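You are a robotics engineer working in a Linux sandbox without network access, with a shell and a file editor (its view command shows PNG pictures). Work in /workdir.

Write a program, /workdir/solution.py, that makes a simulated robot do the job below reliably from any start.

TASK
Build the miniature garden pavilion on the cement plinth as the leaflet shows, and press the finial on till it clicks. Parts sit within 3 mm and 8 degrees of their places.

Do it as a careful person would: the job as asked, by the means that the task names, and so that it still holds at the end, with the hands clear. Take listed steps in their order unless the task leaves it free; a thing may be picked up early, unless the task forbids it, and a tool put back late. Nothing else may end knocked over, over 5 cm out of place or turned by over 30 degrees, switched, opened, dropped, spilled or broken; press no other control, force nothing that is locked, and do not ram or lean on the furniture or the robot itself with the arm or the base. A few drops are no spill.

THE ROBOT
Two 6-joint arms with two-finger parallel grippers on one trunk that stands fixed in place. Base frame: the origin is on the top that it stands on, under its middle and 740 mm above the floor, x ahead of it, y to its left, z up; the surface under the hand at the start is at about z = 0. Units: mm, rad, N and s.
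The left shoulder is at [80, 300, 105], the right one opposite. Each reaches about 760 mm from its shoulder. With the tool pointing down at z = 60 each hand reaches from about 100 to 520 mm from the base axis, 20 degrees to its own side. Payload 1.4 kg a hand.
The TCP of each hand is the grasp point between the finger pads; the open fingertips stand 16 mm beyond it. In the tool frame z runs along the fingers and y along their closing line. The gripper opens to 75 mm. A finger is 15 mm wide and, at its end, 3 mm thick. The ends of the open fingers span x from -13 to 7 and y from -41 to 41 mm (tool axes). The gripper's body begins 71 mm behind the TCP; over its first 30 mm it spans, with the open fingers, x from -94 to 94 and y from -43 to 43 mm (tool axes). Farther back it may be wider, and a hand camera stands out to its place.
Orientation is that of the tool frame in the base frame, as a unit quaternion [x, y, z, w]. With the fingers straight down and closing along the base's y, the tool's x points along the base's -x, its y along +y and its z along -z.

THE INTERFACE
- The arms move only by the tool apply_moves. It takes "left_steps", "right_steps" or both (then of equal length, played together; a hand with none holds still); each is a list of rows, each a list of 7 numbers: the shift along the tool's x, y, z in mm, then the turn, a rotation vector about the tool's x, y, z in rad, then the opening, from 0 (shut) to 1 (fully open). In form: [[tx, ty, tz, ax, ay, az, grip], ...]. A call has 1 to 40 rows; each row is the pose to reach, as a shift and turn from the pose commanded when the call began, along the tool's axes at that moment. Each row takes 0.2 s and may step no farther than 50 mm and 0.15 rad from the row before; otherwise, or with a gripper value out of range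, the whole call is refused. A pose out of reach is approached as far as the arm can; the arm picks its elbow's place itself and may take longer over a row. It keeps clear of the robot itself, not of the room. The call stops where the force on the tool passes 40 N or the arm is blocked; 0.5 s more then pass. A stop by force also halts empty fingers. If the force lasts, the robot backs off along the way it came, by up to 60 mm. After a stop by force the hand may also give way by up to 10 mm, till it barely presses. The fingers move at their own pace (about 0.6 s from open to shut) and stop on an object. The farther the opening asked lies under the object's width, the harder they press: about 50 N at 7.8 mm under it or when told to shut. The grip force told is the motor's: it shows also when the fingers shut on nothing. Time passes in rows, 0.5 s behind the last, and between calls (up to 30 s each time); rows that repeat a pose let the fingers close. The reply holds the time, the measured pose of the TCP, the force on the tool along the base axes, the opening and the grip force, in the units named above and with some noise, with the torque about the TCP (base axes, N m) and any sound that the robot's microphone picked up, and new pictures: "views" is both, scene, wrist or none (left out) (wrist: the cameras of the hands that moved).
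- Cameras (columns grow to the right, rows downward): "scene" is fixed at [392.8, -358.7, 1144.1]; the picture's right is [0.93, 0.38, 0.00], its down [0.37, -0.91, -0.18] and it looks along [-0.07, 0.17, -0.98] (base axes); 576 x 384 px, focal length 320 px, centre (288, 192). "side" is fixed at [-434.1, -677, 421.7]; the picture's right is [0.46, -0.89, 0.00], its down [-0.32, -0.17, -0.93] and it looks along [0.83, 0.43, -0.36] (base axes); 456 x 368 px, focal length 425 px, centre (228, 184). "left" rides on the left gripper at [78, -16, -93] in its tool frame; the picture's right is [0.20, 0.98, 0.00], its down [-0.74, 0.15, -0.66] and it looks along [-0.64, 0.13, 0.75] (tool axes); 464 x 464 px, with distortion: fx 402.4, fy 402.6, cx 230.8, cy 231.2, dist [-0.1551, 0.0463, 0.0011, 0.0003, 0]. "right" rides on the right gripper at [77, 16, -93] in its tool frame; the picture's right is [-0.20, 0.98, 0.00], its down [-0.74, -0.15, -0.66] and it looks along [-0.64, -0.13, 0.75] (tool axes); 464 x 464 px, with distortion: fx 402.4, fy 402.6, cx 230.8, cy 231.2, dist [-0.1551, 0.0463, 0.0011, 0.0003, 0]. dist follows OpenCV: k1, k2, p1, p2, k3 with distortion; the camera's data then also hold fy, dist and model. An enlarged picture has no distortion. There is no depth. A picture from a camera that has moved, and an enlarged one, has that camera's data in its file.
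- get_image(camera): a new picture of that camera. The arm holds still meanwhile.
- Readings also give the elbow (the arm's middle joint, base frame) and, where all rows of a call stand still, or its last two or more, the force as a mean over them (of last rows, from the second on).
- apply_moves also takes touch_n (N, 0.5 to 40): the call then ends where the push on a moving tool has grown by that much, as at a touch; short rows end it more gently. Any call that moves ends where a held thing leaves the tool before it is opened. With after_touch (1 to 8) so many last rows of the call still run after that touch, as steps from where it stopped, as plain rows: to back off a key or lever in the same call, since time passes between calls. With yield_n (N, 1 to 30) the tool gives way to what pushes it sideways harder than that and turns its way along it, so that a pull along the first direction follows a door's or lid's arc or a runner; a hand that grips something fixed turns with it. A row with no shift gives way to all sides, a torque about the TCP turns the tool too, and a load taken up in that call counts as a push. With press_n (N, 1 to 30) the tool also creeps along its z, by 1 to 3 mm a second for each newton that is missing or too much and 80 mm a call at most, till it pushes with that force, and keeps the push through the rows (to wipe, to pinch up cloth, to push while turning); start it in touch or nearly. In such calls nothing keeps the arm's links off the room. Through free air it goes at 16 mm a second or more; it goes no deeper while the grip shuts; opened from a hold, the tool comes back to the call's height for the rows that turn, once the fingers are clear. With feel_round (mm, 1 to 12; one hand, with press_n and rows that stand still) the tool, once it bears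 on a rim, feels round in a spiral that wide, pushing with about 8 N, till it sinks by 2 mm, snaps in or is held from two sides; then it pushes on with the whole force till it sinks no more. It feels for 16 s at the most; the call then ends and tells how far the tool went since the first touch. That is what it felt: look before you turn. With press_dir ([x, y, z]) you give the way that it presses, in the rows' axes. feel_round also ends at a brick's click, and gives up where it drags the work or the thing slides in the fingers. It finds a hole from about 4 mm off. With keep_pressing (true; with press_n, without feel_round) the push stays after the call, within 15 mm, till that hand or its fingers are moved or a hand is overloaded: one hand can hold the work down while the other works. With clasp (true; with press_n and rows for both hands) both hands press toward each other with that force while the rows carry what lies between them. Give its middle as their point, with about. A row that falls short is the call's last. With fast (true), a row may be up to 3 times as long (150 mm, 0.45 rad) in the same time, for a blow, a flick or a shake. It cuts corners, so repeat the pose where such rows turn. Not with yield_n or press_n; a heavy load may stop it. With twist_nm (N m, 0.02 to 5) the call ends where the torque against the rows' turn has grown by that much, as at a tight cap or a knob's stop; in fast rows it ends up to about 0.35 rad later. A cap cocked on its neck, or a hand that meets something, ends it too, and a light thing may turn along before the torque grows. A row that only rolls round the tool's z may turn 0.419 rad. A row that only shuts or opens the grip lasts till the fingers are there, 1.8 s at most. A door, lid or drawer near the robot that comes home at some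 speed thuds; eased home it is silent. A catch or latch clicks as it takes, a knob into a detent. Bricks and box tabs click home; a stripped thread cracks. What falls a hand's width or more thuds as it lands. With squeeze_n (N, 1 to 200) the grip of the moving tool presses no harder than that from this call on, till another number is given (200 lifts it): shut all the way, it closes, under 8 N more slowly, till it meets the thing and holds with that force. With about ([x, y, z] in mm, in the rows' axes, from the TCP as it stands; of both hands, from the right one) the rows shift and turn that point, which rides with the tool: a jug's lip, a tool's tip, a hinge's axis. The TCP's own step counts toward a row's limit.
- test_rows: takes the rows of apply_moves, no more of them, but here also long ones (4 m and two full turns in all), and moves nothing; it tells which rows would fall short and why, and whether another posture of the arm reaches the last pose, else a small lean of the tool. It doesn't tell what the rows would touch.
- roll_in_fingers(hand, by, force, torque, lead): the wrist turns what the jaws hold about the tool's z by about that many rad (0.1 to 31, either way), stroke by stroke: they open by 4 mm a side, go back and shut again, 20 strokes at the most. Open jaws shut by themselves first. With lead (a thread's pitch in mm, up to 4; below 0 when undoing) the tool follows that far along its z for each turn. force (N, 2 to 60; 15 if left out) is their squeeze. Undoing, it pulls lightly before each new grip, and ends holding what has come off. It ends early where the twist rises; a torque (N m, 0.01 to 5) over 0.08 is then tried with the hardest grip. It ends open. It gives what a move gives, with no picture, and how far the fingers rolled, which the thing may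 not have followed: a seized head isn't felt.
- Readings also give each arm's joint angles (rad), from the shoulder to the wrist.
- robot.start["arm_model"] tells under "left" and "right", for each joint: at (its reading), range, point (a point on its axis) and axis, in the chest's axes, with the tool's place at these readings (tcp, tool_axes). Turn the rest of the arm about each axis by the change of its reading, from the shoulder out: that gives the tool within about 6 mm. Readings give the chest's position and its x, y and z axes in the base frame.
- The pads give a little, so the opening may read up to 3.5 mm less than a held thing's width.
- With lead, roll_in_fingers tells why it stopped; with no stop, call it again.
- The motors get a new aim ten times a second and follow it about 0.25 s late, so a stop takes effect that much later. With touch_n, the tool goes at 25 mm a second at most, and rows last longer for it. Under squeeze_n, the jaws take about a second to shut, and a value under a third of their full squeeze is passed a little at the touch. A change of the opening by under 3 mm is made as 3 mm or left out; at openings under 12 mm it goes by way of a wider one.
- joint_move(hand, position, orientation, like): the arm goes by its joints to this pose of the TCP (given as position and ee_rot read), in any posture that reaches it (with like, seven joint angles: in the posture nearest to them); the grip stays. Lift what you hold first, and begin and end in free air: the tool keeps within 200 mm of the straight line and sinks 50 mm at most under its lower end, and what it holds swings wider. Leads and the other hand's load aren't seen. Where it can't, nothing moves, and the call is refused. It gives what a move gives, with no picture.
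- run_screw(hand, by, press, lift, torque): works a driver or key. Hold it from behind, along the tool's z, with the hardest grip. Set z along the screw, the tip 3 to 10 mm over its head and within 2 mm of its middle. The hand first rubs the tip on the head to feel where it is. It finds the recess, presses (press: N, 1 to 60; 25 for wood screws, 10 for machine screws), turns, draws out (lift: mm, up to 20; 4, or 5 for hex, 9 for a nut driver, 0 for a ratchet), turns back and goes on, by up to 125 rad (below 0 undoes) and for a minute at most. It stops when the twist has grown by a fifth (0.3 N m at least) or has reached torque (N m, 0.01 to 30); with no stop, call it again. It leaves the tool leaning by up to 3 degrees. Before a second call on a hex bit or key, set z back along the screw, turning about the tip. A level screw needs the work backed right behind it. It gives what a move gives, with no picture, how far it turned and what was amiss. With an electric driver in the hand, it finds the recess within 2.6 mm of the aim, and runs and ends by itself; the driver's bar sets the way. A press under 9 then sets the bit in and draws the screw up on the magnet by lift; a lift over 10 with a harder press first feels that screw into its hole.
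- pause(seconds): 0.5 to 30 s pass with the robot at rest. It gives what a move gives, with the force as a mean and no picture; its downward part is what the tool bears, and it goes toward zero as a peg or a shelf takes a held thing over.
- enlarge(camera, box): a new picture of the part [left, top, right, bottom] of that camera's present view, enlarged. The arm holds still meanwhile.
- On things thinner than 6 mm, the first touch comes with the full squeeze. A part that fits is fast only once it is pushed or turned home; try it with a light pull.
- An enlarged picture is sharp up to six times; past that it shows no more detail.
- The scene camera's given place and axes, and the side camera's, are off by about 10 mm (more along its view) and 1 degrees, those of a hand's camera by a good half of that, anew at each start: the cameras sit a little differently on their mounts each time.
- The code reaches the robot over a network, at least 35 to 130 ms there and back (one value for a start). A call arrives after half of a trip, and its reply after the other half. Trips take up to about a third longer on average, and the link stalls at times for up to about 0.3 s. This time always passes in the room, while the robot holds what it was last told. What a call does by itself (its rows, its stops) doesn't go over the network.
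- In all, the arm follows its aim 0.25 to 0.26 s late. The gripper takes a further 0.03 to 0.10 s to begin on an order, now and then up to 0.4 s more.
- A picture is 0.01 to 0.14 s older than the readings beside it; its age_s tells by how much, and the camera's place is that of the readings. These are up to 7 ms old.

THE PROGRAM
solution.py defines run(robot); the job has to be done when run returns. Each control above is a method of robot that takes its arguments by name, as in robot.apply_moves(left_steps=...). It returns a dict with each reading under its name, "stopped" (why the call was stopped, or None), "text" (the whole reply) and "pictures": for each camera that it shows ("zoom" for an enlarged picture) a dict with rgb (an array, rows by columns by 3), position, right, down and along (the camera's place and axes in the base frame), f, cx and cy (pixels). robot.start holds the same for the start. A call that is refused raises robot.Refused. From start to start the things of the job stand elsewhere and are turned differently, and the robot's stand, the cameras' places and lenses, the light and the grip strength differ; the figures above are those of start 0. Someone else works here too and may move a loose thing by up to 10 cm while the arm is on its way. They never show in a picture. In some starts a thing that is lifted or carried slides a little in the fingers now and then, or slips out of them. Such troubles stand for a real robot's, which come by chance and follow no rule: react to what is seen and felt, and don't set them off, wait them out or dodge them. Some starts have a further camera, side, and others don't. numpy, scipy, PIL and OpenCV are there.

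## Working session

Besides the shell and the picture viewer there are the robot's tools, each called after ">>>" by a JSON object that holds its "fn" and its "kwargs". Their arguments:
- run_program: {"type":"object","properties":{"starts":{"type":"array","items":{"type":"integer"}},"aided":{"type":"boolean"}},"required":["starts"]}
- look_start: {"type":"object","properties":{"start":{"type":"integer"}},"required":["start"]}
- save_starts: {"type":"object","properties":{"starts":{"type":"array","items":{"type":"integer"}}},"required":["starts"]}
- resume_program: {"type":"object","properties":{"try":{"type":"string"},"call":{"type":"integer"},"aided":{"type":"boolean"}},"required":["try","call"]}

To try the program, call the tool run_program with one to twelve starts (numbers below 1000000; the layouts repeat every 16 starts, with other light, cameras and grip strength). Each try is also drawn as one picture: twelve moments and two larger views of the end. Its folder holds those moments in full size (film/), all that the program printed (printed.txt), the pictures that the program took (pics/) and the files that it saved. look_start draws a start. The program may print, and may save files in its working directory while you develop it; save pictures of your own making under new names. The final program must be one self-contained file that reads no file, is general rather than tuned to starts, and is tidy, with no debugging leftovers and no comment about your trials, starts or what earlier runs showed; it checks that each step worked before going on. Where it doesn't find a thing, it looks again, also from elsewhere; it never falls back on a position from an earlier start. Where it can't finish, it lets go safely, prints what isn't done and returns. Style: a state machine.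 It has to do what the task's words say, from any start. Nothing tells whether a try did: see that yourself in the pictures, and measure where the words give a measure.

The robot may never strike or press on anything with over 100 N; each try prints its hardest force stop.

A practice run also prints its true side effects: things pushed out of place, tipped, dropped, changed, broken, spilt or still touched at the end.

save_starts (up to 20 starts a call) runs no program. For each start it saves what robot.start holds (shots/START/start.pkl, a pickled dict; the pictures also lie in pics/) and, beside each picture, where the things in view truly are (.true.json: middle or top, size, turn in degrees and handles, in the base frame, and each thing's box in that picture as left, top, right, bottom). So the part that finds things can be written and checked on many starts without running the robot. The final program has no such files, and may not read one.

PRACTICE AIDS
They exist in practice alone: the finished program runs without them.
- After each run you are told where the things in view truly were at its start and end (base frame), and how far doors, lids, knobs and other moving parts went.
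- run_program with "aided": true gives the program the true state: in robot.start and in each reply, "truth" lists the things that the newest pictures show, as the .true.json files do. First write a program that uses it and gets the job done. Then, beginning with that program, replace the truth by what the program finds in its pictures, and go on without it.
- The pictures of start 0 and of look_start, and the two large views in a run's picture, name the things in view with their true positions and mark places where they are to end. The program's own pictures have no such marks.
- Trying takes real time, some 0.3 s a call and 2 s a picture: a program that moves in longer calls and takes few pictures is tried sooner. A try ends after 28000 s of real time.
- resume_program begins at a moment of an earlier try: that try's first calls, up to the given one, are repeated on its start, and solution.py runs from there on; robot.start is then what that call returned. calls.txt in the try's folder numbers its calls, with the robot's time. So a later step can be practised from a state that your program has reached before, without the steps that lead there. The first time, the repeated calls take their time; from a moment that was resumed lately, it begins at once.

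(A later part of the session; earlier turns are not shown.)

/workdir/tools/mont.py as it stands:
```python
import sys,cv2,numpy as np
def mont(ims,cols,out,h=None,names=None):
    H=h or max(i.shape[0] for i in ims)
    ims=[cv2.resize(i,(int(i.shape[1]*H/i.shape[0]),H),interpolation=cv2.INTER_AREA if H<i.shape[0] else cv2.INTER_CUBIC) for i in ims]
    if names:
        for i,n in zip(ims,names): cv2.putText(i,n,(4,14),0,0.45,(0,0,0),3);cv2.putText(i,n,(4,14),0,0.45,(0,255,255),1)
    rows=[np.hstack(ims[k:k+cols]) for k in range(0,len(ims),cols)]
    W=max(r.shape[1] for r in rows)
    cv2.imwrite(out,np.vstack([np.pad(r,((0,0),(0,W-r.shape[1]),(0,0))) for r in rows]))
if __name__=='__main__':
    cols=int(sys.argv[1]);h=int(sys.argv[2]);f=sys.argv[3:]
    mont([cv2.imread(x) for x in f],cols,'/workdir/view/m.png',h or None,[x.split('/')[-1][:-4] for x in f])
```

```bash
cd /workdir; cat src/70_plan*; cat dev/inject.py
```

```text
# ----------------------------------------------------------------------------
# Choosing the hand and the grasp that take a part to its place.
# ----------------------------------------------------------------------------

LEEWAY_COSTS = np.inf, np.inf, 3, 1.5, 0.5, 0


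class Errand:
    """One pick and one put. pick: the tool's pose in the part's frame; put: the part's pose at the end.
    place: None for a stop on the table top. drop: how far the part is left to slide down by itself."""

    def __init__(self, cost, arm, part, grasp, pick, put, place=None, drop=0.0):
        self.cost, self.arm, self.part, self.grasp, self.place, self.drop = cost, arm, part, grasp, place, drop
        self.pick, self.put = inverse(part.T) @ pick, put @ inverse(grasp.T)


def pick_costs(world, arm, part):
    """For each grasp: what it costs to take the part by it, and the tool's pose for that.
    Close to the arm's own base, the robot is asked what it allows."""
    grasps = grasps_of(part.kind)
    if world.held(part):
        costs = np.where((grasps == nearest_grasp(part)) & (arm.held is part), 4.0, np.inf)
        return costs, np.array([part.T @ grasp.T for grasp in grasps])
    room = world.room(arm)
    room.cramped[0] = 36
    costs, tools = grasp_costs(arm, room, part.kind, part.T, grasps, world.lift(part), world.pick_play)
    for k in np.flatnonzero(np.isfinite(costs)):
        q = arm.solve(tools[k])
        if room.measure(arm, q, FULL_GAP)[1][0] < 16:
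            costs[k] += LEEWAY_COSTS[arm.leeway(q)]
    return costs + [grasp.cost for grasp in grasps], tools


def nearest_grasp(part):
    """The grasp that is most like the way in which a held part sits in the fingers."""
    pads = pose(p=PAD)
    return min(grasps_of(part.kind), key=lambda grasp: length(gap(pads, part.local @ grasp.T @ pads) * [1, 1, 1, 40, 40, 40]))


def put_costs(world, arm, place, built=()):
    """For each grasp: what it costs to put a part in this place, the tool's pose there and the drop that is left."""
    options = []
    for drop in (0, 15, 30, 45, 60) if place.depth > 50 else (0, 4) if place.depth > 10 else (0,):
        T = shifted(world.seat(place), Z * drop)
        room = world.room(arm, extra=[(place.kind.shape, T)] + [(other.kind.shape, world.seat(other)) for other in built])
        costs, tools = grasp_costs(arm, room, place.kind, T, grasps_of(place.kind), place.depth + 5 - drop, PUT_PLAY)
        options.append((costs + drop / 20 + 0.3 * (drop > 0), tools, np.full(len(costs), drop)))
    best = np.argmin([costs for costs, _, _ in options], 0)
    return [np.array(each)[best, np.arange(len(best))] for each in zip(*options)]


def hardest_first(world, places):
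    """The place that would be hardest to reach once the others are filled."""
    def cost(place):
        others = [other for other in places if other is not place]
        return min(np.min(put_costs(world, arm, place, others)[0] + [grasp.cost for grasp in grasps_of(place.kind)]) for arm in world.arms)

    return max(places, key=cost) if len(places) > 1 else places[0]


def dislike(arm, grasps, shunned):
    """What each grasp costs for being like those that have failed."""
    return np.array([sum(3 / (1 + abs(grasp.tilt - other.tilt) / 10) for hand, other in shunned if hand is arm) for grasp in grasps])


def plan_press(world, place, finial, shunned):
    """The best errand that takes the finial on its pin by the bulb, where the fingers can't slide down it."""
    errands = []
    for arm in world.arms:
        costs, tools = grasp_costs(arm, world.room(arm), FINIAL, finial.T, BULB_GRASPS, 4, PICK_PLAY)
        costs += dislike(arm, BULB_GRASPS, shunned) + [grasp.cost for grasp in BULB_GRASPS]
        errands += [Errand(cost, arm, finial, grasp, tool, tool, place) for cost, grasp, tool in zip(costs, BULB_GRASPS, tools)]
    return cheapest(errands)


def cheapest(errands):
    return min((errand for errand in errands if np.isfinite(errand.cost)), key=lambda errand: errand.cost, default=None)


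def plan(world, place, parts, shunned):
    """The best errand that brings one of these parts to the place, or at least nearer to it; None if there is none."""
    grasps = grasps_of(place.kind)
    puts = {arm: put_costs(world, arm, place) for arm in world.arms}
    picks = {(arm, part): pick_costs(world, arm, part) for arm in world.arms for part in parts}
    errands = []
    for (arm, part), (costs, tools) in picks.items():
        if not world.held(part):
            costs += dislike(arm, grasps, shunned)
        total = costs + puts[arm][0] + 3 * world.held(part) * dislike(arm, grasps, shunned)
        k = total.argmin()
        errands.append(Errand(total[k], arm, part, grasps[k], tools[k], puts[arm][1][k], place, puts[arm][2][k]))
    best = min(errands, key=lambda errand: errand.cost)
    part = min(parts, key=lambda part: min(picks[arm, part][0].min() for arm in world.arms))
    if best.cost > 13:
        errands += stopovers(world, part, {arm: picks[arm, part] for arm in world.arms}, puts)
    return cheapest(errands) or (plan_set_down(world, part) if world.snug or world.held(part) else None)


def plan_set_down(world, part):
    """The best errand that gets a part onto the open top, as nearly upright as may be."""
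    return cheapest(stopovers(world, part, {arm: pick_costs(world, arm, part) for arm in world.arms}, {}))


def ways_down(world, part, anyhow):
    """The ways to set a part down, the cheapest first: (cost, pose at rest, pose in which it is let go).
    At a pinch it may be left to tip into its rest; anyhow: or to tumble as it hangs from upright fingers."""
    kind, ways = part.kind, []
    for rest in kind.rests if anyhow or kind is FINIAL or lean_of(part.T) > 0.5 else kind.rests[:1]:
        size = np.ptp(carry(rest, kind.shape.corners), axis=0)
        for axis in [0 * X] + [X, -X, Y, -Y] * world.snug:
            tipped = kind.shape.resting(turn(axis * np.arctan2(size[1::-1] @ axis[:2] ** 2, size[2]) / 2) @ rest[:3, :3])
            ways.append(((4 if anyhow else 1.3) * lean_of(rest) + length(axis), rest, tipped))
    if anyhow and world.held(part):
        ways.append((12, *[kind.shape.resting(tool_axes(0, 0) @ part.local[:3, :3])] * 2))
    return sorted(ways, key=lambda way: way[0])


def stopovers(world, part, picks, puts):
    """Errands that set a part down on the top where it can be taken anew, by either hand, as puts need it if any are given."""
    kind, grasps, random = part.kind, grasps_of(part.kind), np.random.default_rng(int(max(arm.reply["t"] for arm in world.arms)))
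    rooms = {arm: world.room(arm, without=[part]) for arm in world.arms}
    ring = at_height(np.vstack([circle(kind.shape.radius * k + 15) for k in (0, 0.5, 1)]), 6)
    spots = [flat_pose(*spot, 0, random.uniform(0, 2 * np.pi)) for spot in random.uniform(*(world.top() + [[130], [-130]]), (500, 2))]
    spots = [spot for spot in spots if rooms[world.arms[0]].freedom(carry(spot, ring), 0)]

    def best_grasp(T, costs, play):
        options = []
        for arm in world.arms:
            some = np.flatnonzero(np.isfinite(costs[arm]))
            there, tools = grasp_costs(arm, rooms[arm], kind, T, grasps[some], CLEAR, play)
            options += [(costs[arm][k] + cost, arm, k, tool) for k, cost, tool in zip(some, there, tools)]
        return min(options, key=lambda option: option[0], default=(np.inf,))

    def by_way_of(rest, tipped):
        for count, spot in enumerate(spots):
            cost, *way = best_grasp(spot @ tipped, {arm: picks[arm][0] for arm in world.arms}, PUT_PLAY)
            if puts and np.isfinite(cost):
                cost += best_grasp(spot @ rest, {arm: puts[arm][0] + [grasp.cost for grasp in grasps] for arm in puts}, PICK_PLAY)[0]
            if np.isfinite(cost):
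                yield cost + 2 + 8 * (kind in (SCREEN, RAILING)), *way
            elif count > (40 if world.snug else 150):
                return

    errands = []
    for extra, *poses in ways_down(world, part, not puts):
        for cost, arm, k, tool in islice(by_way_of(*poses), 20 * (len(errands) <= 20)):
            errands.append(Errand(cost + extra, arm, part, grasps[k], picks[arm][1][k], tool))
    return errands


# ---- development only: lets parts fall, to practise the recovery ----
_RND=np.random.default_rng(int.from_bytes(os.urandom(4),'little'))
_CHANCE={STEP:.3,STOOL:.2,TABLE:.3,POST:.3,SCREEN:0,RAILING:0,FRAME:.5,LARGE_ROOF:.5,SMALL_ROOF:.5,FINIAL:.5}
_SLIP=dict(phase=None,now=None,done=set())
def _phase(n):
    f=getattr(Job,n)
    def g(s):
        part=s.errand.part
        if n=='grasp':
            _SLIP['phase']=None
            if id(part) not in _SLIP['done'] and _RND.random()<_CHANCE[part.kind]: _SLIP['phase']=_RND.choice(['grasp','bring','hover'],p=[.45,.55,0])
            _SLIP['done'].add(id(part))
        _SLIP['now']=n
        try: return f(s)
        finally: _SLIP['now']=None
    g.__name__=n;setattr(Job,n,g)
for _n in 'grasp','bring','hover': _phase(_n)
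_play=Arm.play
def _slipping(a,aims):
    if a.held and _SLIP['phase'] and _SLIP['phase']==_SLIP['now'] and len(aims)>3:
        _SLIP['phase']=None;k=_RND.integers(len(aims)//2,len(aims)+1) if _SLIP['now']=='grasp' else _RND.integers(1,min(len(aims),9));_play(a,aims[:k])
        _say('  INJECT',a.held.kind.name,_SLIP['now'],'at',_r(a.held.T[:3,3]))
        a.opening=min(a.gap+12,FULL_GAP);_play(a,[a.aim]*3);a.opening=0;_play(a,[a.aim]*2)
        return 'the held thing left the tool'
    return _play(a,aims)
Arm.play=_slipping
```

```bash
cd /workdir; cat src/25_parts*
```

```text
# ----------------------------------------------------------------------------
# The kit, and the leaflet's steps. Each thing's origin is under its middle;
# the plinth's is under the middle of the posts, with the step toward -y.
# ----------------------------------------------------------------------------

CORNERS = square(100)
TIER = 30.0


def plinth_shape():
    shape = Shape().block(rectangle(164, 194, 0, -15), 0, 14.5).block(square(136), 14.5, TIER)
    for x, y in CORNERS:
        shape.rim(square(17, x, y), TIER)
    for radius, x, y in (8.6, -29, -14), (8.6, 29, -14), (10.6, 0, 4):
        shape.rim(circle(radius, x, y), TIER)
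    return shape.rim(rectangle(47.6, 33.2, 0, -87.2), 14.5)


def step_shape():
    shape = Shape().filler(rectangle(46, 32), 0, 12).filler(rectangle(46, 18, 0, 7), 12, 20)
    profile = np.array([(-16, 1), (-16, 12), (-2, 12), (-2, 20), (16, 20), (16, 1), (-16, 1)])
    ends = [np.c_[np.full(len(profile), x), profile] for x in (-23, 23)]
    shape.lines += list(zip(*ends))[:-1]
    return shape.stroke(ends[0]).stroke(ends[1])


def post_shape():
    shape = Shape().block(square(16), 1, 12, top=False, sides=False).filler(square(14), 0, 1).filler(square(8), 12, 88)
    for x, y in square(2):
        shape.filler(square(5.5, 5.25 * x, 5.25 * y), 12, 91)
        shape.stroke(np.array([(8 * x, 8 * y, 1), (8 * x, 8 * y, 91)]))
        shape.stroke(np.array([(8 * x, 0, 12), (8 * x, 2.5 * y, 12), (8 * x, 2.5 * y, 91), (8 * x, 8 * y, 91),
                               (2.5 * x, 8 * y, 91), (2.5 * x, 8 * y, 12), (0, 8 * y, 12)]))
    return shape.lathe([(3.3, 88), (3.3, 98), (1.7, 100)], [2])


def frame_shape():
    shape = Shape()
    for width in 118, 84:
        shape.rim(square(width), 0).rim(square(width), 12)
        shape.lines += list(zip(at_height(square(width), 0), at_height(square(width), 12)))
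    for side in -50.5, 50.5:
        shape.filler(rectangle(118, 17, 0, side), 0, 12).filler(rectangle(17, 118, side, 0), 0, 12)
    for x, y in CORNERS:
        shape.rim(circle(4, x, y, 16), 12)
    return shape


def large_roof_shape():
    shape = Shape().block(square(82.8), 2, 8, top=False).filler(square(79), 0, 2).block(square(156), 8, 12)
    shape.loft(square(156), 12, square(90), 22, False, False, False).loft(square(90), 22, square(30), 41, False, False, False)
    return shape.block(square(30), 41, 62.6, foot=False).filler(square(27.2), 62.6, 64)


def small_roof_shape():
    shape = Shape().block(square(86), 0, 4).loft(square(86), 4, square(17.6), 25.5, False, False, False)
    return shape.lathe([(8, 25.5), (8, 40), (2.37, 40), (2.37, 47.5), (1.1, 49)], [0, 1])


def finial_shape():
    return Shape().lathe([(7.5, 0), (7.5, 10), (5, 12), (6.5, 16), (0.7, 27)], [0, 1, 3])


def leaflet_shape():
    low, high = rectangle(420, 193), rectangle(420, 2, 0, 57)
    face = np.vstack([at_height(low[:2], 0), at_height(high[1::-1], 265), at_height(low[:1], 0)])
    return Shape().solid(at_height(low, 0), at_height(high, 265)).stroke(face)


class Colour:
    def __init__(self, hues, saturations, lights=(0, 256)):
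        self.hues, self.saturations, self.lights = hues, saturations, lights

    def is_like(self, other):
        return all(a[0] < b[1] and b[0] < a[1] for a, b in ((self.hues, other.hues), (self.saturations, other.saturations)))

    def mask(self, view):
        hue, saturation, light = view.colours
        return (((hue - self.hues[0]) % 360 <= self.hues[1] - self.hues[0]) & (light > self.lights[0]) & (light < self.lights[1])
                & (saturation >= self.saturations[0]) & (saturation <= self.saturations[1]))


TOP = Colour((197, 245), (0.12, 0.6), (0, 240))
GREY = Colour((0, 360), (0, 0.15), (65, 256))
GREEN = Colour((140, 197), (0.25, 9))
RED = Colour((-20, 40), (0.22, 9))
ORANGE = Colour((15, 46), (0.38, 9))
BROWN = Colour((0, 55), (0.11, 0.55))
PINE = Colour((45, 80), (0.18, 9))
GOLD = Colour((62, 100), (0.3, 9))


class Kind:
    """turns: how often it looks the same in a turn about z (ROUND: always).
    holds: where it can be pinched, as the first arguments of Grasp.
    lying: the turns, in degrees, that take it from upright to the other ways in which it lies still."""

    def __init__(self, name, shape, colour, turns, holds=(), lying=()):
        self.name, self.shape, self.colour, self.turns, self.holds = name, shape, colour, turns, holds
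        self.rests = [shape.resting(turn(vector * DEG)) for vector in (0 * Z, *lying)]

    def equals(self, T):
        return T @ flat_pose(0, 0, 0, np.arange(self.turns) * 2 * np.pi / self.turns)

    def yaws(self, rest, last):
        """The turns on the top that are worth trying in a search, around the last one; the leaflet faces the robot."""
        middle, half = (-90 * DEG, 45) if self is LEAFLET else (last, 180 / self.turns if lean_of(rest) < 0.1 else 180)
        return middle + np.arange(-half, half + 1, 15 if self.shape.radius < 60 else 7.5) * DEG


def nearest_equal(kind, T, near):
    """Of the poses in which a thing at T looks the same, the one that is turned least against near."""
    angle = yaw_of(inverse(T) @ near)
    step = 2 * np.pi / kind.turns
    return T @ flat_pose(0, 0, 0, angle if kind.turns == ROUND else round(angle / step) * step)


ROUND = 24
PLINTH = Kind("plinth", plinth_shape(), GREY, 1)
RACK = Kind("parts holder", Shape().block(rectangle(230, 130), 0, 18), PINE, 2)
LEAFLET = Kind("leaflet", leaflet_shape(), GREY, 1)
STEP = Kind("step block", step_shape(), GREY, 1,
            [(0, 7, z, way, 46, cost) for z, cost in ((12, 0), (15.5, 1)) for way in (90, -90)]
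            + [(0, 1, 14, way, 46, 2) for way in (90, -90)]
            + [(0, y, z, way, width, cost) for y, z, width, cost in ((7, 17.5, 18, 2), (0, 8, 32, 1)) for way in (0, 180)],
            [-90 * X, 90 * X, 90 * Y, -90 * Y, 150 * X, 180 * X])
STOOL = Kind("drum stool", Shape().lathe([(7.1, 0), (7.85, 0.7), (7.85, 23.6), (7.1, 25)], [1, 2, 3]), GREEN, ROUND,
             [(0, 0, 16, 0, 15.8, 0), (0, 0, 19.5, 0, 15.8, 0.7), (0, 0, 9, 90, 25, 4, 1)], [90 * Y])
TABLE = Kind("miniature table", Shape().lathe([(10, 0), (10, 28), (15.6, 28), (15.6, 37)], [0, 2, 3]), GREY, ROUND,
             [(0, 0, 30, 0, 31.2, 0), (0, 0, 33, 0, 31.2, 0.7), (0, 0, 8, 0, 20, 3), (0, 0, 14, 90, 38, 4, 1)], [79 * Y, 180 * Y])
POST = Kind("grooved post", post_shape(), RED, 4,
            [(0, 0, z, 0, 16, cost) for z, cost in ((42, 0.3), (58, 0), (76, 0.6))], [90 * Y])
SCREEN = Kind("lattice screen", Shape().block(rectangle(90.4, 4), 0, 70), PINE, 2,
              [(x, 0, z, 0, 4, abs(x) / 60 + cost) for x in (-26, 0, 26) for z, cost in ((24, 0.3), (42, 0), (58, 0.2))], [90 * X])
RAILING = Kind("low railing", Shape().block(rectangle(90.4, 4), 0, 32), PINE, 2,
               [(x, 0, z, 0, 4, abs(x) / 60 + cost) for x in (-26, 0, 26) for z, cost in ((21, 0), (25, 0.3))], [90 * X])
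FRAME = Kind("beam frame", frame_shape(), BROWN, 4,
             [(0, y, z, 0, 17, cost) for y in (-50.5, 50.5) for z, cost in ((6, 0), (8, 0.4), (9.5, 1.5))])
LARGE_ROOF = Kind("large roof", large_roof_shape(), ORANGE, 4, [(0, 0, 50, 0, 30, 0), (0, 0, 54, 0, 30, 0.5)])
SMALL_ROOF = Kind("small roof", small_roof_shape(), ORANGE, 4,
                  [(0, 0, z, way, 16, cost) for z, cost in ((32, 0), (35, 0.6)) for way in range(0, 90, 15)])
FINIAL = Kind("finial", finial_shape(), GOLD, ROUND, [(0, 0, 10, 0, 15, 0), (0, 0, 7.5, 90, 27, 2, 1), (0, 0, 7.5, -90, 27, 2, 1)], [97 * Y])


class Place:
    """A part's place; depth: how far it sinks from where it first meets its seat; on: the parts that make the seat."""

    def __init__(self, kind, x, y, z, depth, on=None, degrees=0):
        self.kind, self.T, self.depth, self.on = kind, flat_pose(x, y, z, degrees * DEG), depth, on


LEAFLET_STEPS = [
    [Place(STEP, 0, -87.2, 7, 7.5)],
    [Place(STOOL, -29, -14, 18, 12), Place(STOOL, 29, -14, 18, 12), Place(TABLE, 0, 4, 18, 12)],
    [Place(POST, x, y, 18, 12) for x, y in CORNERS],
    [Place(SCREEN, 0, 50, TIER, 80, POST)],
    [Place(RAILING, x, 0, TIER, 80, POST, 90) for x in (-50, 50)],
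    [Place(FRAME, 0, 0, 110, 8, POST)],
    [Place(LARGE_ROOF, 0, 0, 114, 8, FRAME)],
    [Place(SMALL_ROOF, 0, 0, 171.5, 6.5, LARGE_ROOF)],
    [Place(FINIAL, 0, 0, 211.5, 9, SMALL_ROOF)],
]
RACK_SLOTS = ([Place(POST, x, -45, 6, 12) for x in (-90, -30, 30, 90)]
              + [Place(RAILING, x, 5, 6, 12) for x in (-55, 55)] + [Place(SCREEN, 0, 47, 6, 12)])
```

```bash
cd /workdir; for s in 169 170 172 174; do echo == $s; grep -n "INJECT" runs/055_start$s/dev.txt; cat runs/055_start$s/printed.txt | head -50; ls runs/055_start$s | grep ck | tr '\n' ' '; echo; done
```

```text
== 169
251: 243   INJECT miniature table bring at (369.5 -208.2 85.1)
488: 477   INJECT grooved post grasp at (182.1 -18.2 61.6)
603: 572   INJECT grooved post bring at (225.6 19.9 112.9)
1326: 990   INJECT beam frame bring at (442.9 -105.5 192.9)
1480:1066   INJECT large roof bring at (407.3 -304.6 197.2)
The step block is in its place.
The drum stool is in its place.
The drum stool is in its place.
bring: the right arm was stopped: the held thing left the tool
The miniature table is in its place.
The grooved post is in its place.
grasp: the right arm was stopped: the held thing left the tool
The grooved post is in its place.
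bring: the right arm was stopped: the held thing left the tool
The grooved post is in its place.
The grooved post is in its place.
The lattice screen is in its place.
The low railing is in its place.
The low railing is in its place.
bring: the right arm was stopped: the held thing left the tool
The beam frame is in its place.
bring: the right arm was stopped: the held thing left the tool
Not found: large roof
Not found: large roof
Not found: large roof
Not found: large roof
Not found: large roof
Not put in place: large roof, small roof, finial
ck0000_fold_arms.pkl ck0005_survey.pkl ck0024_choose.pkl ck0027_calibrate.pkl ck0044_choose.pkl ck0048_pick.pkl ck0059_bring.pkl ck0084_check.pkl ck0086_choose.pkl ck0086_pick.pkl ck0100_bring.pkl ck0126_check.pkl ck0128_choose.pkl ck0128_pick.pkl ck0146_bring.pkl ck0175_check.pkl ck0177_choose.pkl ck0186_pick.pkl ck0202_bring.pkl ck0205_recover.pkl ck0208_trace.pkl ck0217_choose.pkl ck0224_choose.pkl ck0224_pick.pkl ck0239_set_down.pkl ck0246_calibrate.pkl ck0246_choose.pkl ck0263_choose.pkl ck0263_pick.pkl ck0276_bring.pkl ck0305_check.pkl ck0307_choose.pkl ck0307_judge_plinth.pkl ck0311_choose.pkl ck0311_pick.pkl ck0325_bring.pkl ck0347_check.pkl ck0349_choose.pkl ck0349_pick.pkl ck0366_recover.pkl ck0369_trace.pkl ck0378_choose.pkl ck0380_pick.pkl ck0393_bring.pkl ck0425_check.pkl ck0427_choose.pkl ck0429_pick.pkl ck0447_bring.pkl ck0450_recover.pkl ck0453_trace.pkl ck0462_choose.pkl ck0472_choose.pkl ck0474_pick.pkl ck0490_bring.pkl ck0554_check.pkl ck0556_choose.pkl ck0567_choose.pkl ck0570_pick.pkl ck0573_choose.pkl ck0574_pick.pkl ck0589_bring.pkl ck0616_check.pkl ck0618_choose.pkl ck0618_pick.pkl ck0635_bring.pkl ck0667_check.pkl ck0669_choose.pkl ck0673_pick.pkl ck0688_bring.pkl ck0729_check.pkl ck0731_choose.pkl ck0735_pick.pkl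 ck0749_bring.pkl ck0787_check.pkl ck0789_choose.pkl ck0789_pick.pkl ck0805_bring.pkl ck0808_recover.pkl ck0811_trace.pkl ck0820_choose.pkl ck0827_choose.pkl ck0827_pick.pkl ck0838_bring.pkl ck0861_check.pkl ck0863_choose.pkl ck0863_pick.pkl ck0877_bring.pkl ck0880_recover.pkl ck0883_trace.pkl ck0892_survey.pkl ck0941_sweep.pkl ck0972_choose.pkl ck0972_survey.pkl ck1022_sweep.pkl ck1054_choose.pkl ck1054_survey.pkl ck1103_sweep.pkl ck1134_choose.pkl ck1134_survey.pkl ck1184_sweep.pkl ck1215_choose.pkl ck1215_survey.pkl ck1265_sweep.pkl ck1296_choose.pkl ck1296_put_away.pkl ck1298_report.pkl 
== 170
189: 172   INJECT miniature table bring at (481.2 201.3 92.3)
530: 625   INJECT grooved post grasp at (144.1 432.8 34.5)
The step block is in its place.
The drum stool is in its place.
bring: the left arm was stopped: the held thing left the tool
The miniature table is in its place.
The drum stool is in its place.
The grooved post is in its place.
The grooved post is in its place.
grasp: the left arm was stopped: the held thing left the tool
pick: the grooved post is not where it was
Not found: grooved post
choose: neither hand can bring the grooved post to its place
Not found: grooved post
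choose: neither hand can bring the grooved post to its place
Not found: grooved post
choose: neither hand can bring the grooved post to its place
Not put in place: grooved post, grooved post, lattice screen, low railing, low railing, beam frame, large roof, small roof, finial
ck0000_fold_arms.pkl ck0005_survey.pkl ck0024_choose.pkl ck0025_calibrate.pkl ck0044_choose.pkl ck0050_pick.pkl ck0061_bring.pkl ck0088_check.pkl ck0090_choose.pkl ck0091_pick.pkl ck0095_choose.pkl ck0095_pick.pkl ck0106_bring.pkl ck0129_check.pkl ck0131_choose.pkl ck0131_pick.pkl ck0143_bring.pkl ck0146_recover.pkl ck0149_trace.pkl ck0158_choose.pkl ck0165_choose.pkl ck0165_pick.pkl ck0180_set_down.pkl ck0187_choose.pkl ck0190_pick.pkl ck0205_bring.pkl ck0234_check.pkl ck0236_choose.pkl ck0236_pick.pkl ck0252_bring.pkl ck0275_check.pkl ck0277_choose.pkl ck0277_judge_plinth.pkl ck0442_hook.pkl ck0452_pull.pkl ck0469_choose.pkl ck0469_judge_plinth.pkl ck0524_choose.pkl ck0554_pick.pkl ck0565_bring.pkl ck0591_check.pkl ck0593_choose.pkl ck0623_pick.pkl ck0637_bring.pkl ck0661_check.pkl ck0663_choose.pkl ck0690_pick.pkl ck0705_recover.pkl ck0708_trace.pkl ck0709_survey.pkl ck0734_choose.pkl ck0750_pick.pkl ck0754_recover.pkl ck0756_survey.pkl ck0806_sweep.pkl ck0840_choose.pkl ck0844_choose.pkl ck0847_choose.pkl ck0849_recover.pkl ck0849_survey.pkl ck0898_sweep.pkl ck0932_choose.pkl ck0934_recover.pkl ck0934_survey.pkl ck0983_sweep.pkl ck1017_choose.pkl ck1019_put_away.pkl ck1019_recover.pkl ck1020_report.pkl 
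== 172
450: 378   INJECT grooved post grasp at (161.8 70.5 32.2)
507: 445   INJECT grooved post grasp at (152.2 133.8 54.9)
The step block is in its place.
The drum stool is in its place.
The drum stool is in its place.
The miniature table is in its place.
The grooved post is in its place.
The grooved post is in its place.
grasp: the right arm was stopped: the held thing left the tool
grasp: the right arm was stopped: the held thing left the tool
pick: the grooved post is not where it was
pick: the grooved post is not where it was
pick: the grooved post is not where it was
pick: the grooved post is not where it was
pick: the grooved post is not where it was
pick: the grooved post is not where it was
pick: the grooved post is not where it was
Not put in place: grooved post, grooved post, lattice screen, low railing, low railing, beam frame, large roof, small roof, finial
ck0000_fold_arms.pkl ck0005_survey.pkl ck0025_calibrate.pkl ck0025_choose.pkl ck0042_choose.pkl ck0042_pick.pkl ck0057_bring.pkl ck0084_check.pkl ck0086_choose.pkl ck0097_pick.pkl ck0111_bring.pkl ck0140_check.pkl ck0142_choose.pkl ck0154_pick.pkl ck0167_bring.pkl ck0192_check.pkl ck0194_choose.pkl ck0201_pick.pkl ck0213_bring.pkl ck0239_check.pkl ck0241_choose.pkl ck0241_judge_plinth.pkl ck0243_choose.pkl ck0250_pick.pkl ck0264_bring.pkl ck0290_check.pkl ck0292_choose.pkl ck0299_pick.pkl ck0315_bring.pkl ck0342_check.pkl ck0344_choose.pkl ck0351_pick.pkl ck0370_recover.pkl ck0373_trace.pkl ck0382_choose.pkl ck0401_choose.pkl ck0413_pick.pkl ck0431_recover.pkl ck0434_trace.pkl ck0443_choose.pkl ck0452_pick.pkl ck0455_recover.pkl ck0457_survey.pkl ck0507_calibrate.pkl ck0507_choose.pkl ck0524_choose.pkl ck0524_pick.pkl ck0527_recover.pkl ck0529_survey.pkl ck0542_choose.pkl ck0542_pick.pkl ck0546_recover.pkl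 ck0548_survey.pkl ck0561_choose.pkl ck0561_pick.pkl ck0565_recover.pkl ck0567_survey.pkl ck0594_choose.pkl ck0594_pick.pkl ck0598_recover.pkl ck0600_survey.pkl ck0613_choose.pkl ck0613_pick.pkl ck0617_recover.pkl ck0619_survey.pkl ck0633_choose.pkl ck0633_pick.pkl ck0637_recover.pkl ck0639_put_away.pkl ck0640_report.pkl 
== 174
241: 220   INJECT miniature table bring at (438.2 -183.3 98.2)
The step block is in its place.
The drum stool is in its place.
The drum stool is in its place.
bring: the right arm was stopped: the held thing left the tool
pick: the miniature table is not where it was
pick: the miniature table is not where it was
pick: the miniature table is not where it was
pick: the miniature table is not where it was
pick: the miniature table is not where it was
pick: the miniature table is not where it was
pick: the miniature table is not where it was
pick: the miniature table is not where it was
Not put in place: miniature table, grooved post, grooved post, grooved post, grooved post, lattice screen, low railing, low railing, beam frame, large roof, small roof, finial
ck0000_fold_arms.pkl ck0005_survey.pkl ck0022_calibrate.pkl ck0022_choose.pkl ck0039_choose.pkl ck0039_pick.pkl ck0050_bring.pkl ck0071_check.pkl ck0073_choose.pkl ck0085_pick.pkl ck0099_bring.pkl ck0131_check.pkl ck0133_choose.pkl ck0145_pick.pkl ck0157_bring.pkl ck0180_check.pkl ck0182_choose.pkl ck0186_pick.pkl ck0200_bring.pkl ck0203_recover.pkl ck0206_trace.pkl ck0215_survey.pkl ck0283_choose.pkl ck0291_choose.pkl ck0291_pick.pkl ck0294_recover.pkl ck0296_survey.pkl ck0308_calibrate.pkl ck0308_choose.pkl ck0328_choose.pkl ck0328_pick.pkl ck0331_recover.pkl ck0333_survey.pkl ck0345_choose.pkl ck0345_pick.pkl ck0349_recover.pkl ck0351_survey.pkl ck0362_choose.pkl ck0362_pick.pkl ck0366_recover.pkl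 ck0369_survey.pkl ck0380_choose.pkl ck0380_pick.pkl ck0384_recover.pkl ck0386_survey.pkl ck0397_choose.pkl ck0397_pick.pkl ck0401_recover.pkl ck0403_survey.pkl ck0414_choose.pkl ck0414_pick.pkl ck0418_recover.pkl ck0420_survey.pkl ck0431_choose.pkl ck0431_pick.pkl ck0435_recover.pkl ck0437_put_away.pkl ck0438_report.pkl 
```

```bash
cd /workdir; sed -n 238,330p runs/055_start174/dev.txt | cut -c1-200; ls runs/055_start174 | grep -v ck | tr '\n' ' ' | cut -c1-1500
```

```text
 217   grip 0 29.4
 219     v84 miniature table m0.73 n84 s0 (0.6 -0.1 0.0 -0.1 -0.3 -0.0)
 219 [bring] t=285 call=200 rss 429
 220   INJECT miniature table bring at (438.2 -183.3 98.2)
 221 >> bring: the right arm was stopped: the held thing left the tool
 221 [recover] t=290 call=203 rss 429
 222   grip 0 0.0
 223 [trace] t=295 call=206 rss 429
 223   grip 75.0 75.0
 225     v85 plinth m0.75 n357 s8 (0.7 -2.3 -0.2 -0.1 -0.0 -0.1)
 237    find miniature table False  
 240     v86 plinth m0.79 n448 s2 (0.8 0.1 0.0 0.1 -0.1 0.0)
 252    find miniature table False  
 255     v87 plinth m0.86 n376 s1 (0.1 0.4 -0.2 0.0 -0.0 0.1)
 266    find miniature table False  
 270     v88 plinth m0.73 n319 s1 (-0.2 0.1 -0.5 -0.1 -0.0 0.0)
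 278    find miniature table False  
 278 [survey] t=328 call=215 rss 429
 288     v90 leaflet m0.93 n203 s6 (-1.1 0.1 2.1 -0.3 0.2 0.0)
 288     v90 plinth m0.91 n369 s0 (-0.1 -0.1 -0.9 0.0 0.0 -0.0)
 288     v90 parts holder m0.92 n149 s1 (0.0 0.2 -0.5 0.0 -0.0 -0.0)
 288     v90 large roof m0.92 n176 s1 (0.3 0.1 0.4 -0.0 0.0 0.0)
 288     v90 beam frame m0.84 n202 s0 (-0.1 -0.2 -0.1 -0.0 -0.0 -0.0)
 288     v90 small roof m0.94 n93 s0 (-0.0 0.0 -0.1 -0.0 -0.0 -0.0)
 290     v90 finial m0.45 n18 s0 (0.0 0.0 0.0 0.0 0.0 0.0)
 315    find miniature table False  
 323     v116 leaflet m0.91 n203 s8 (-1.1 0.1 1.5 -0.4 0.2 0.0)
 323     v116 plinth m0.90 n369 s0 (-0.1 -0.0 -0.6 0.0 0.0 0.0)
 323     v116 parts holder m0.93 n148 s0 (0.0 0.1 -0.3 0.0 -0.0 -0.0)
 323     v116 large roof m0.92 n176 s0 (0.2 0.1 0.4 -0.0 0.0 0.0)
 323     v116 beam frame m0.83 n202 s0 (-0.1 -0.1 -0.1 -0.0 -0.0 -0.0)
 323     v116 small roof m0.94 n93 s0 (-0.0 0.0 -0.1 -0.0 -0.0 -0.0)
 323     v116 finial m0.46 n18 s0 (0.0 0.0 0.0 0.1 0.0 0.0)
 349     v127 miniature table m0.55 n83 s1 (-1.2 0.7 0.9 -0.2 4.8 -0.0)
 349    find miniature table True (405.0 -214.6 43.5) yaw -175 lean 84
 349 [choose] t=364 call=283 rss 689
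 349 [examine] t=364 call=283 rss 689
 351   grip 75.0 75.0
 354      picture moved (0.7 0.2 0.5 0.0 0.1 -0.0)
 354     v140 plinth m0.78 n357 s7 (-0.7 1.1 -1.0 -0.0 0.1 0.1)
 354     v140 miniature table False m0.26 n66 (1.00 0.57)
 355     v141 plinth m0.77 n271 s0 (0.2 -0.1 0.2 0.0 -0.1 -0.0)
 356     v141 miniature table False m0.38 n59 (1.00 0.63)
 357      picture moved (-0.3 -1.2 -0.1 0.0 0.1 0.1)
 357     v142 plinth m0.79 n391 s2 (0.4 -0.3 0.2 0.1 -0.1 -0.1)
 358     v142 miniature table False m0.17 n67 (1.00 0.69)
 358 [choose] t=395 call=291 rss 689
 359   errand miniature table right tilt -30 hold (0.0 0.0 30.0) cost 7.6 drop 0 place (0.0 4.0 18.0)
 359 [pick] t=395 call=291 rss 689
 360   grip 53.2 53.0
 361     v143 plinth m0.77 n163 s2 (0.6 -0.7 -0.2 -0.1 0.1 -0.1)
 362     v143 miniature table False m0.27 n103 (1.00 0.84)
 362 >> pick: the miniature table is not where it was
 362 [recover] t=402 call=294 rss 689
 363 [survey] t=405 call=296 rss 689
 371     v145 leaflet m0.89 n203 s9 (-1.2 0.1 1.2 -0.4 0.2 0.1)
 371     v145 plinth m0.91 n368 s0 (-0.1 -0.1 -0.4 0.0 0.0 0.0)
 371     v145 parts holder m0.93 n148 s0 (0.0 0.1 -0.2 0.0 -0.0 -0.0)
 371     v145 large roof m0.92 n176 s0 (0.1 0.1 0.3 -0.0 0.0 0.0)
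 371     v145 beam frame m0.83 n202 s0 (-0.1 -0.1 -0.0 -0.0 -0.0 0.0)
 371     v145 small roof m0.94 n93 s0 (-0.0 0.0 -0.0 -0.0 -0.0 -0.0)
 372     v145 finial False m0.51 n18 (1.00 0.45)
 372     v145 miniature table m0.57 n31 s0 (-0.1 0.0 0.0 -0.1 0.0 0.0)
 374     v146 finial m0.75 n46 s0 (0.0 -0.6 -0.3 0.1 0.1 0.0)
 374    find finial True (310.7 -507.5 7.0) yaw 40 lean 97
 374 [choose] t=416 call=308 rss 689
 375 [calibrate] t=416 call=308 rss 689
 377   grip 75.0 75.0
 381      picture moved (-0.3 0.7 0.2 -0.0 0.1 -0.0)
 381     v147 fingers m0.73 n204 s14 (2.4 -5.7 5.7 -0.1 -0.2 -0.2)
 381     v147 parts holder m0.86 n161 s8 (-0.3 8.3 -0.7 0.2 0.1 0.0)
 381     v147 beam frame m0.81 n19 s0 (0.0 0.1 0.3 0.0 -0.0 0.0)
 384      picture moved (1.0 -1.1 0.2 0.2 0.1 -0.1)
 384     v148 fingers m0.91 n203 s1 (-0.1 -0.1 0.2 -0.1 -0.1 -0.1)
 385     v148 parts holder m0.85 n146 s3 (-1.2 0.7 -0.7 -0.3 0.1 0.1)
 385     v148 beam frame m0.89 n62 s1 (0.1 0.6 -0.2 0.0 0.0 0.1)
 385     v148 plinth m0.88 n15 s1 (-0.0 0.1 -0.8 0.1 0.0 -0.0)
 386     v149 fingers m0.93 n202 s0 (0.0 -0.0 0.1 -0.0 -0.0 -0.0)
 386     v149 parts holder m0.93 n171 s4 (-2.1 1.3 0.2 0.1 0.0 0.0)
 387     v149 beam frame m0.91 n39 s0 (0.0 0.1 0.1 0.0 -0.0 0.0)
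 391     v150 fingers m0.92 n202 s0 (-0.0 -0.0 0.0 -0.0 -0.0 -0.0)
 391     v150 parts holder m0.93 n161 s4 (-1.9 -0.1 0.1 -0.0 0.2 0.2)
 391   grip 40 40.0
 394     v151 fingers m0.89 n204 s0 (-0.1 -0.0 0.0 -0.0 -0.0 -0.0)
 394     v151 beam frame m0.90 n207 s1 (0.4 0.5 0.5 0.0 -0.2 0.1)
 394     v151 parts holder m1.00 n50 s0 (0.0 -0.1 0.0 0.0 -0.0 0.0)
 396     v152 fingers m0.89 n204 s0 (-0.0 -0.0 0.0 -0.0 -0.0 -0.0)
 396     v152 beam frame m0.89 n196 s4 (1.3 0.9 0.8 -0.0 -0.2 0.1)
 396     v152 parts holder m0.95 n79 s0 (0.0 -0.1 0.0 -0.0 0.0 0.0)
 396     v152 plinth m0.99 n23 s0 (0.0 -0.0 0.2 -0.0 -0.0 -0.0)
 399     v153 fingers m0.88 n203 s0 (-0.0 -0.0 -0.0 -0.0 -0.0 -0.0)
 399     v153 beam frame m0.92 n208 s1 (-0.3 0.8 0.3 0.1 -0.1 0.0)
 399     v153 parts holder m1.00 n30 s0 (-0.1 0.2 -0.0 -0.0 0.0 -0.0)
calls.txt dev.txt film film.png pics printed.txt r001.jpg r002.jpg r004.jpg r005.jpg r006.jpg r007.jpg r008.jpg r009.jpg r010.jpg r011.jpg r012.jpg r013.jpg r014.jpg r015.jpg r016.jpg r017.jpg r018.jpg r019.jpg r020.jpg r021.jpg r022.jpg r023.jpg r024.jpg r025.jpg r026.jpg r027.jpg r028.jpg r029.jpg r030.jpg r031.jpg r032.jpg r033.jpg r034.jpg r035.jpg r036.jpg r037.jpg r038.jpg r039.jpg r040.jpg r041.jpg r042.jpg r043.jpg r044.jpg r045.jpg r046.jpg r047.jpg r048.jpg r049.jpg r050.jpg r051.jpg r052.jpg r053.jpg r054.jpg r055.jpg r056.jpg r057.jpg r058.jpg r059.jpg r060.jpg r061.jpg r062.jpg r063.jpg r064.jpg r065.jpg r066.jpg r067.jpg r068.jpg r069.jpg r070.jpg r071.jpg r072.jpg r073.jpg r074.jpg r075.jpg r076.jpg r077.jpg r078.jpg r079.jpg r080.jpg r081.jpg r082.jpg r083.jpg r084.jpg r085.jpg r086.jpg r087.jpg r088.jpg r089.jpg r091.jpg r092.jpg r093.jpg r094.jpg r095.jpg r096.jpg r097.jpg r098.jpg r099.jpg r100.jpg r101.jpg r102.jpg r103.jpg r104.jpg r105.jpg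 r106.jpg r107.jpg r108.jpg r109.jpg r110.jpg r111.jpg r112.jpg r113.jpg r114.jpg r115.jpg r117.jpg r118.jpg r119.jpg r120.jpg r121.jpg r122.jpg r123.jpg r124.jpg r125.jpg r126.jpg r127.jpg r128.jpg r129.jpg r130.jpg r131.jpg r132.jpg r133.jpg r134.jpg r135.jpg r136.jpg r137.jpg r138.jpg r139.jpg r140.jpg r141.jpg r142.jpg r143.jpg r144.jpg r146.jpg r147.jpg r148.jpg r149.jpg r150.jpg r151.jpg r152.jpg r153.jpg r154.jpg r155.jpg r157.jpg r158.jpg r159.jpg r161.jpg r162.jpg r164.jpg r165.jpg r167.jpg r168.jpg r170.jpg r1
```

```bash
cd /workdir; cd runs/055_start174; python3 ../../tools/mont.py 3 520 r085.jpg r086.jpg r087.jpg v140.jpg v141.jpg v143.jpg; ls ../../view/m.png view/m.png 2>/dev/null
```

```text
../../view/m.png
```

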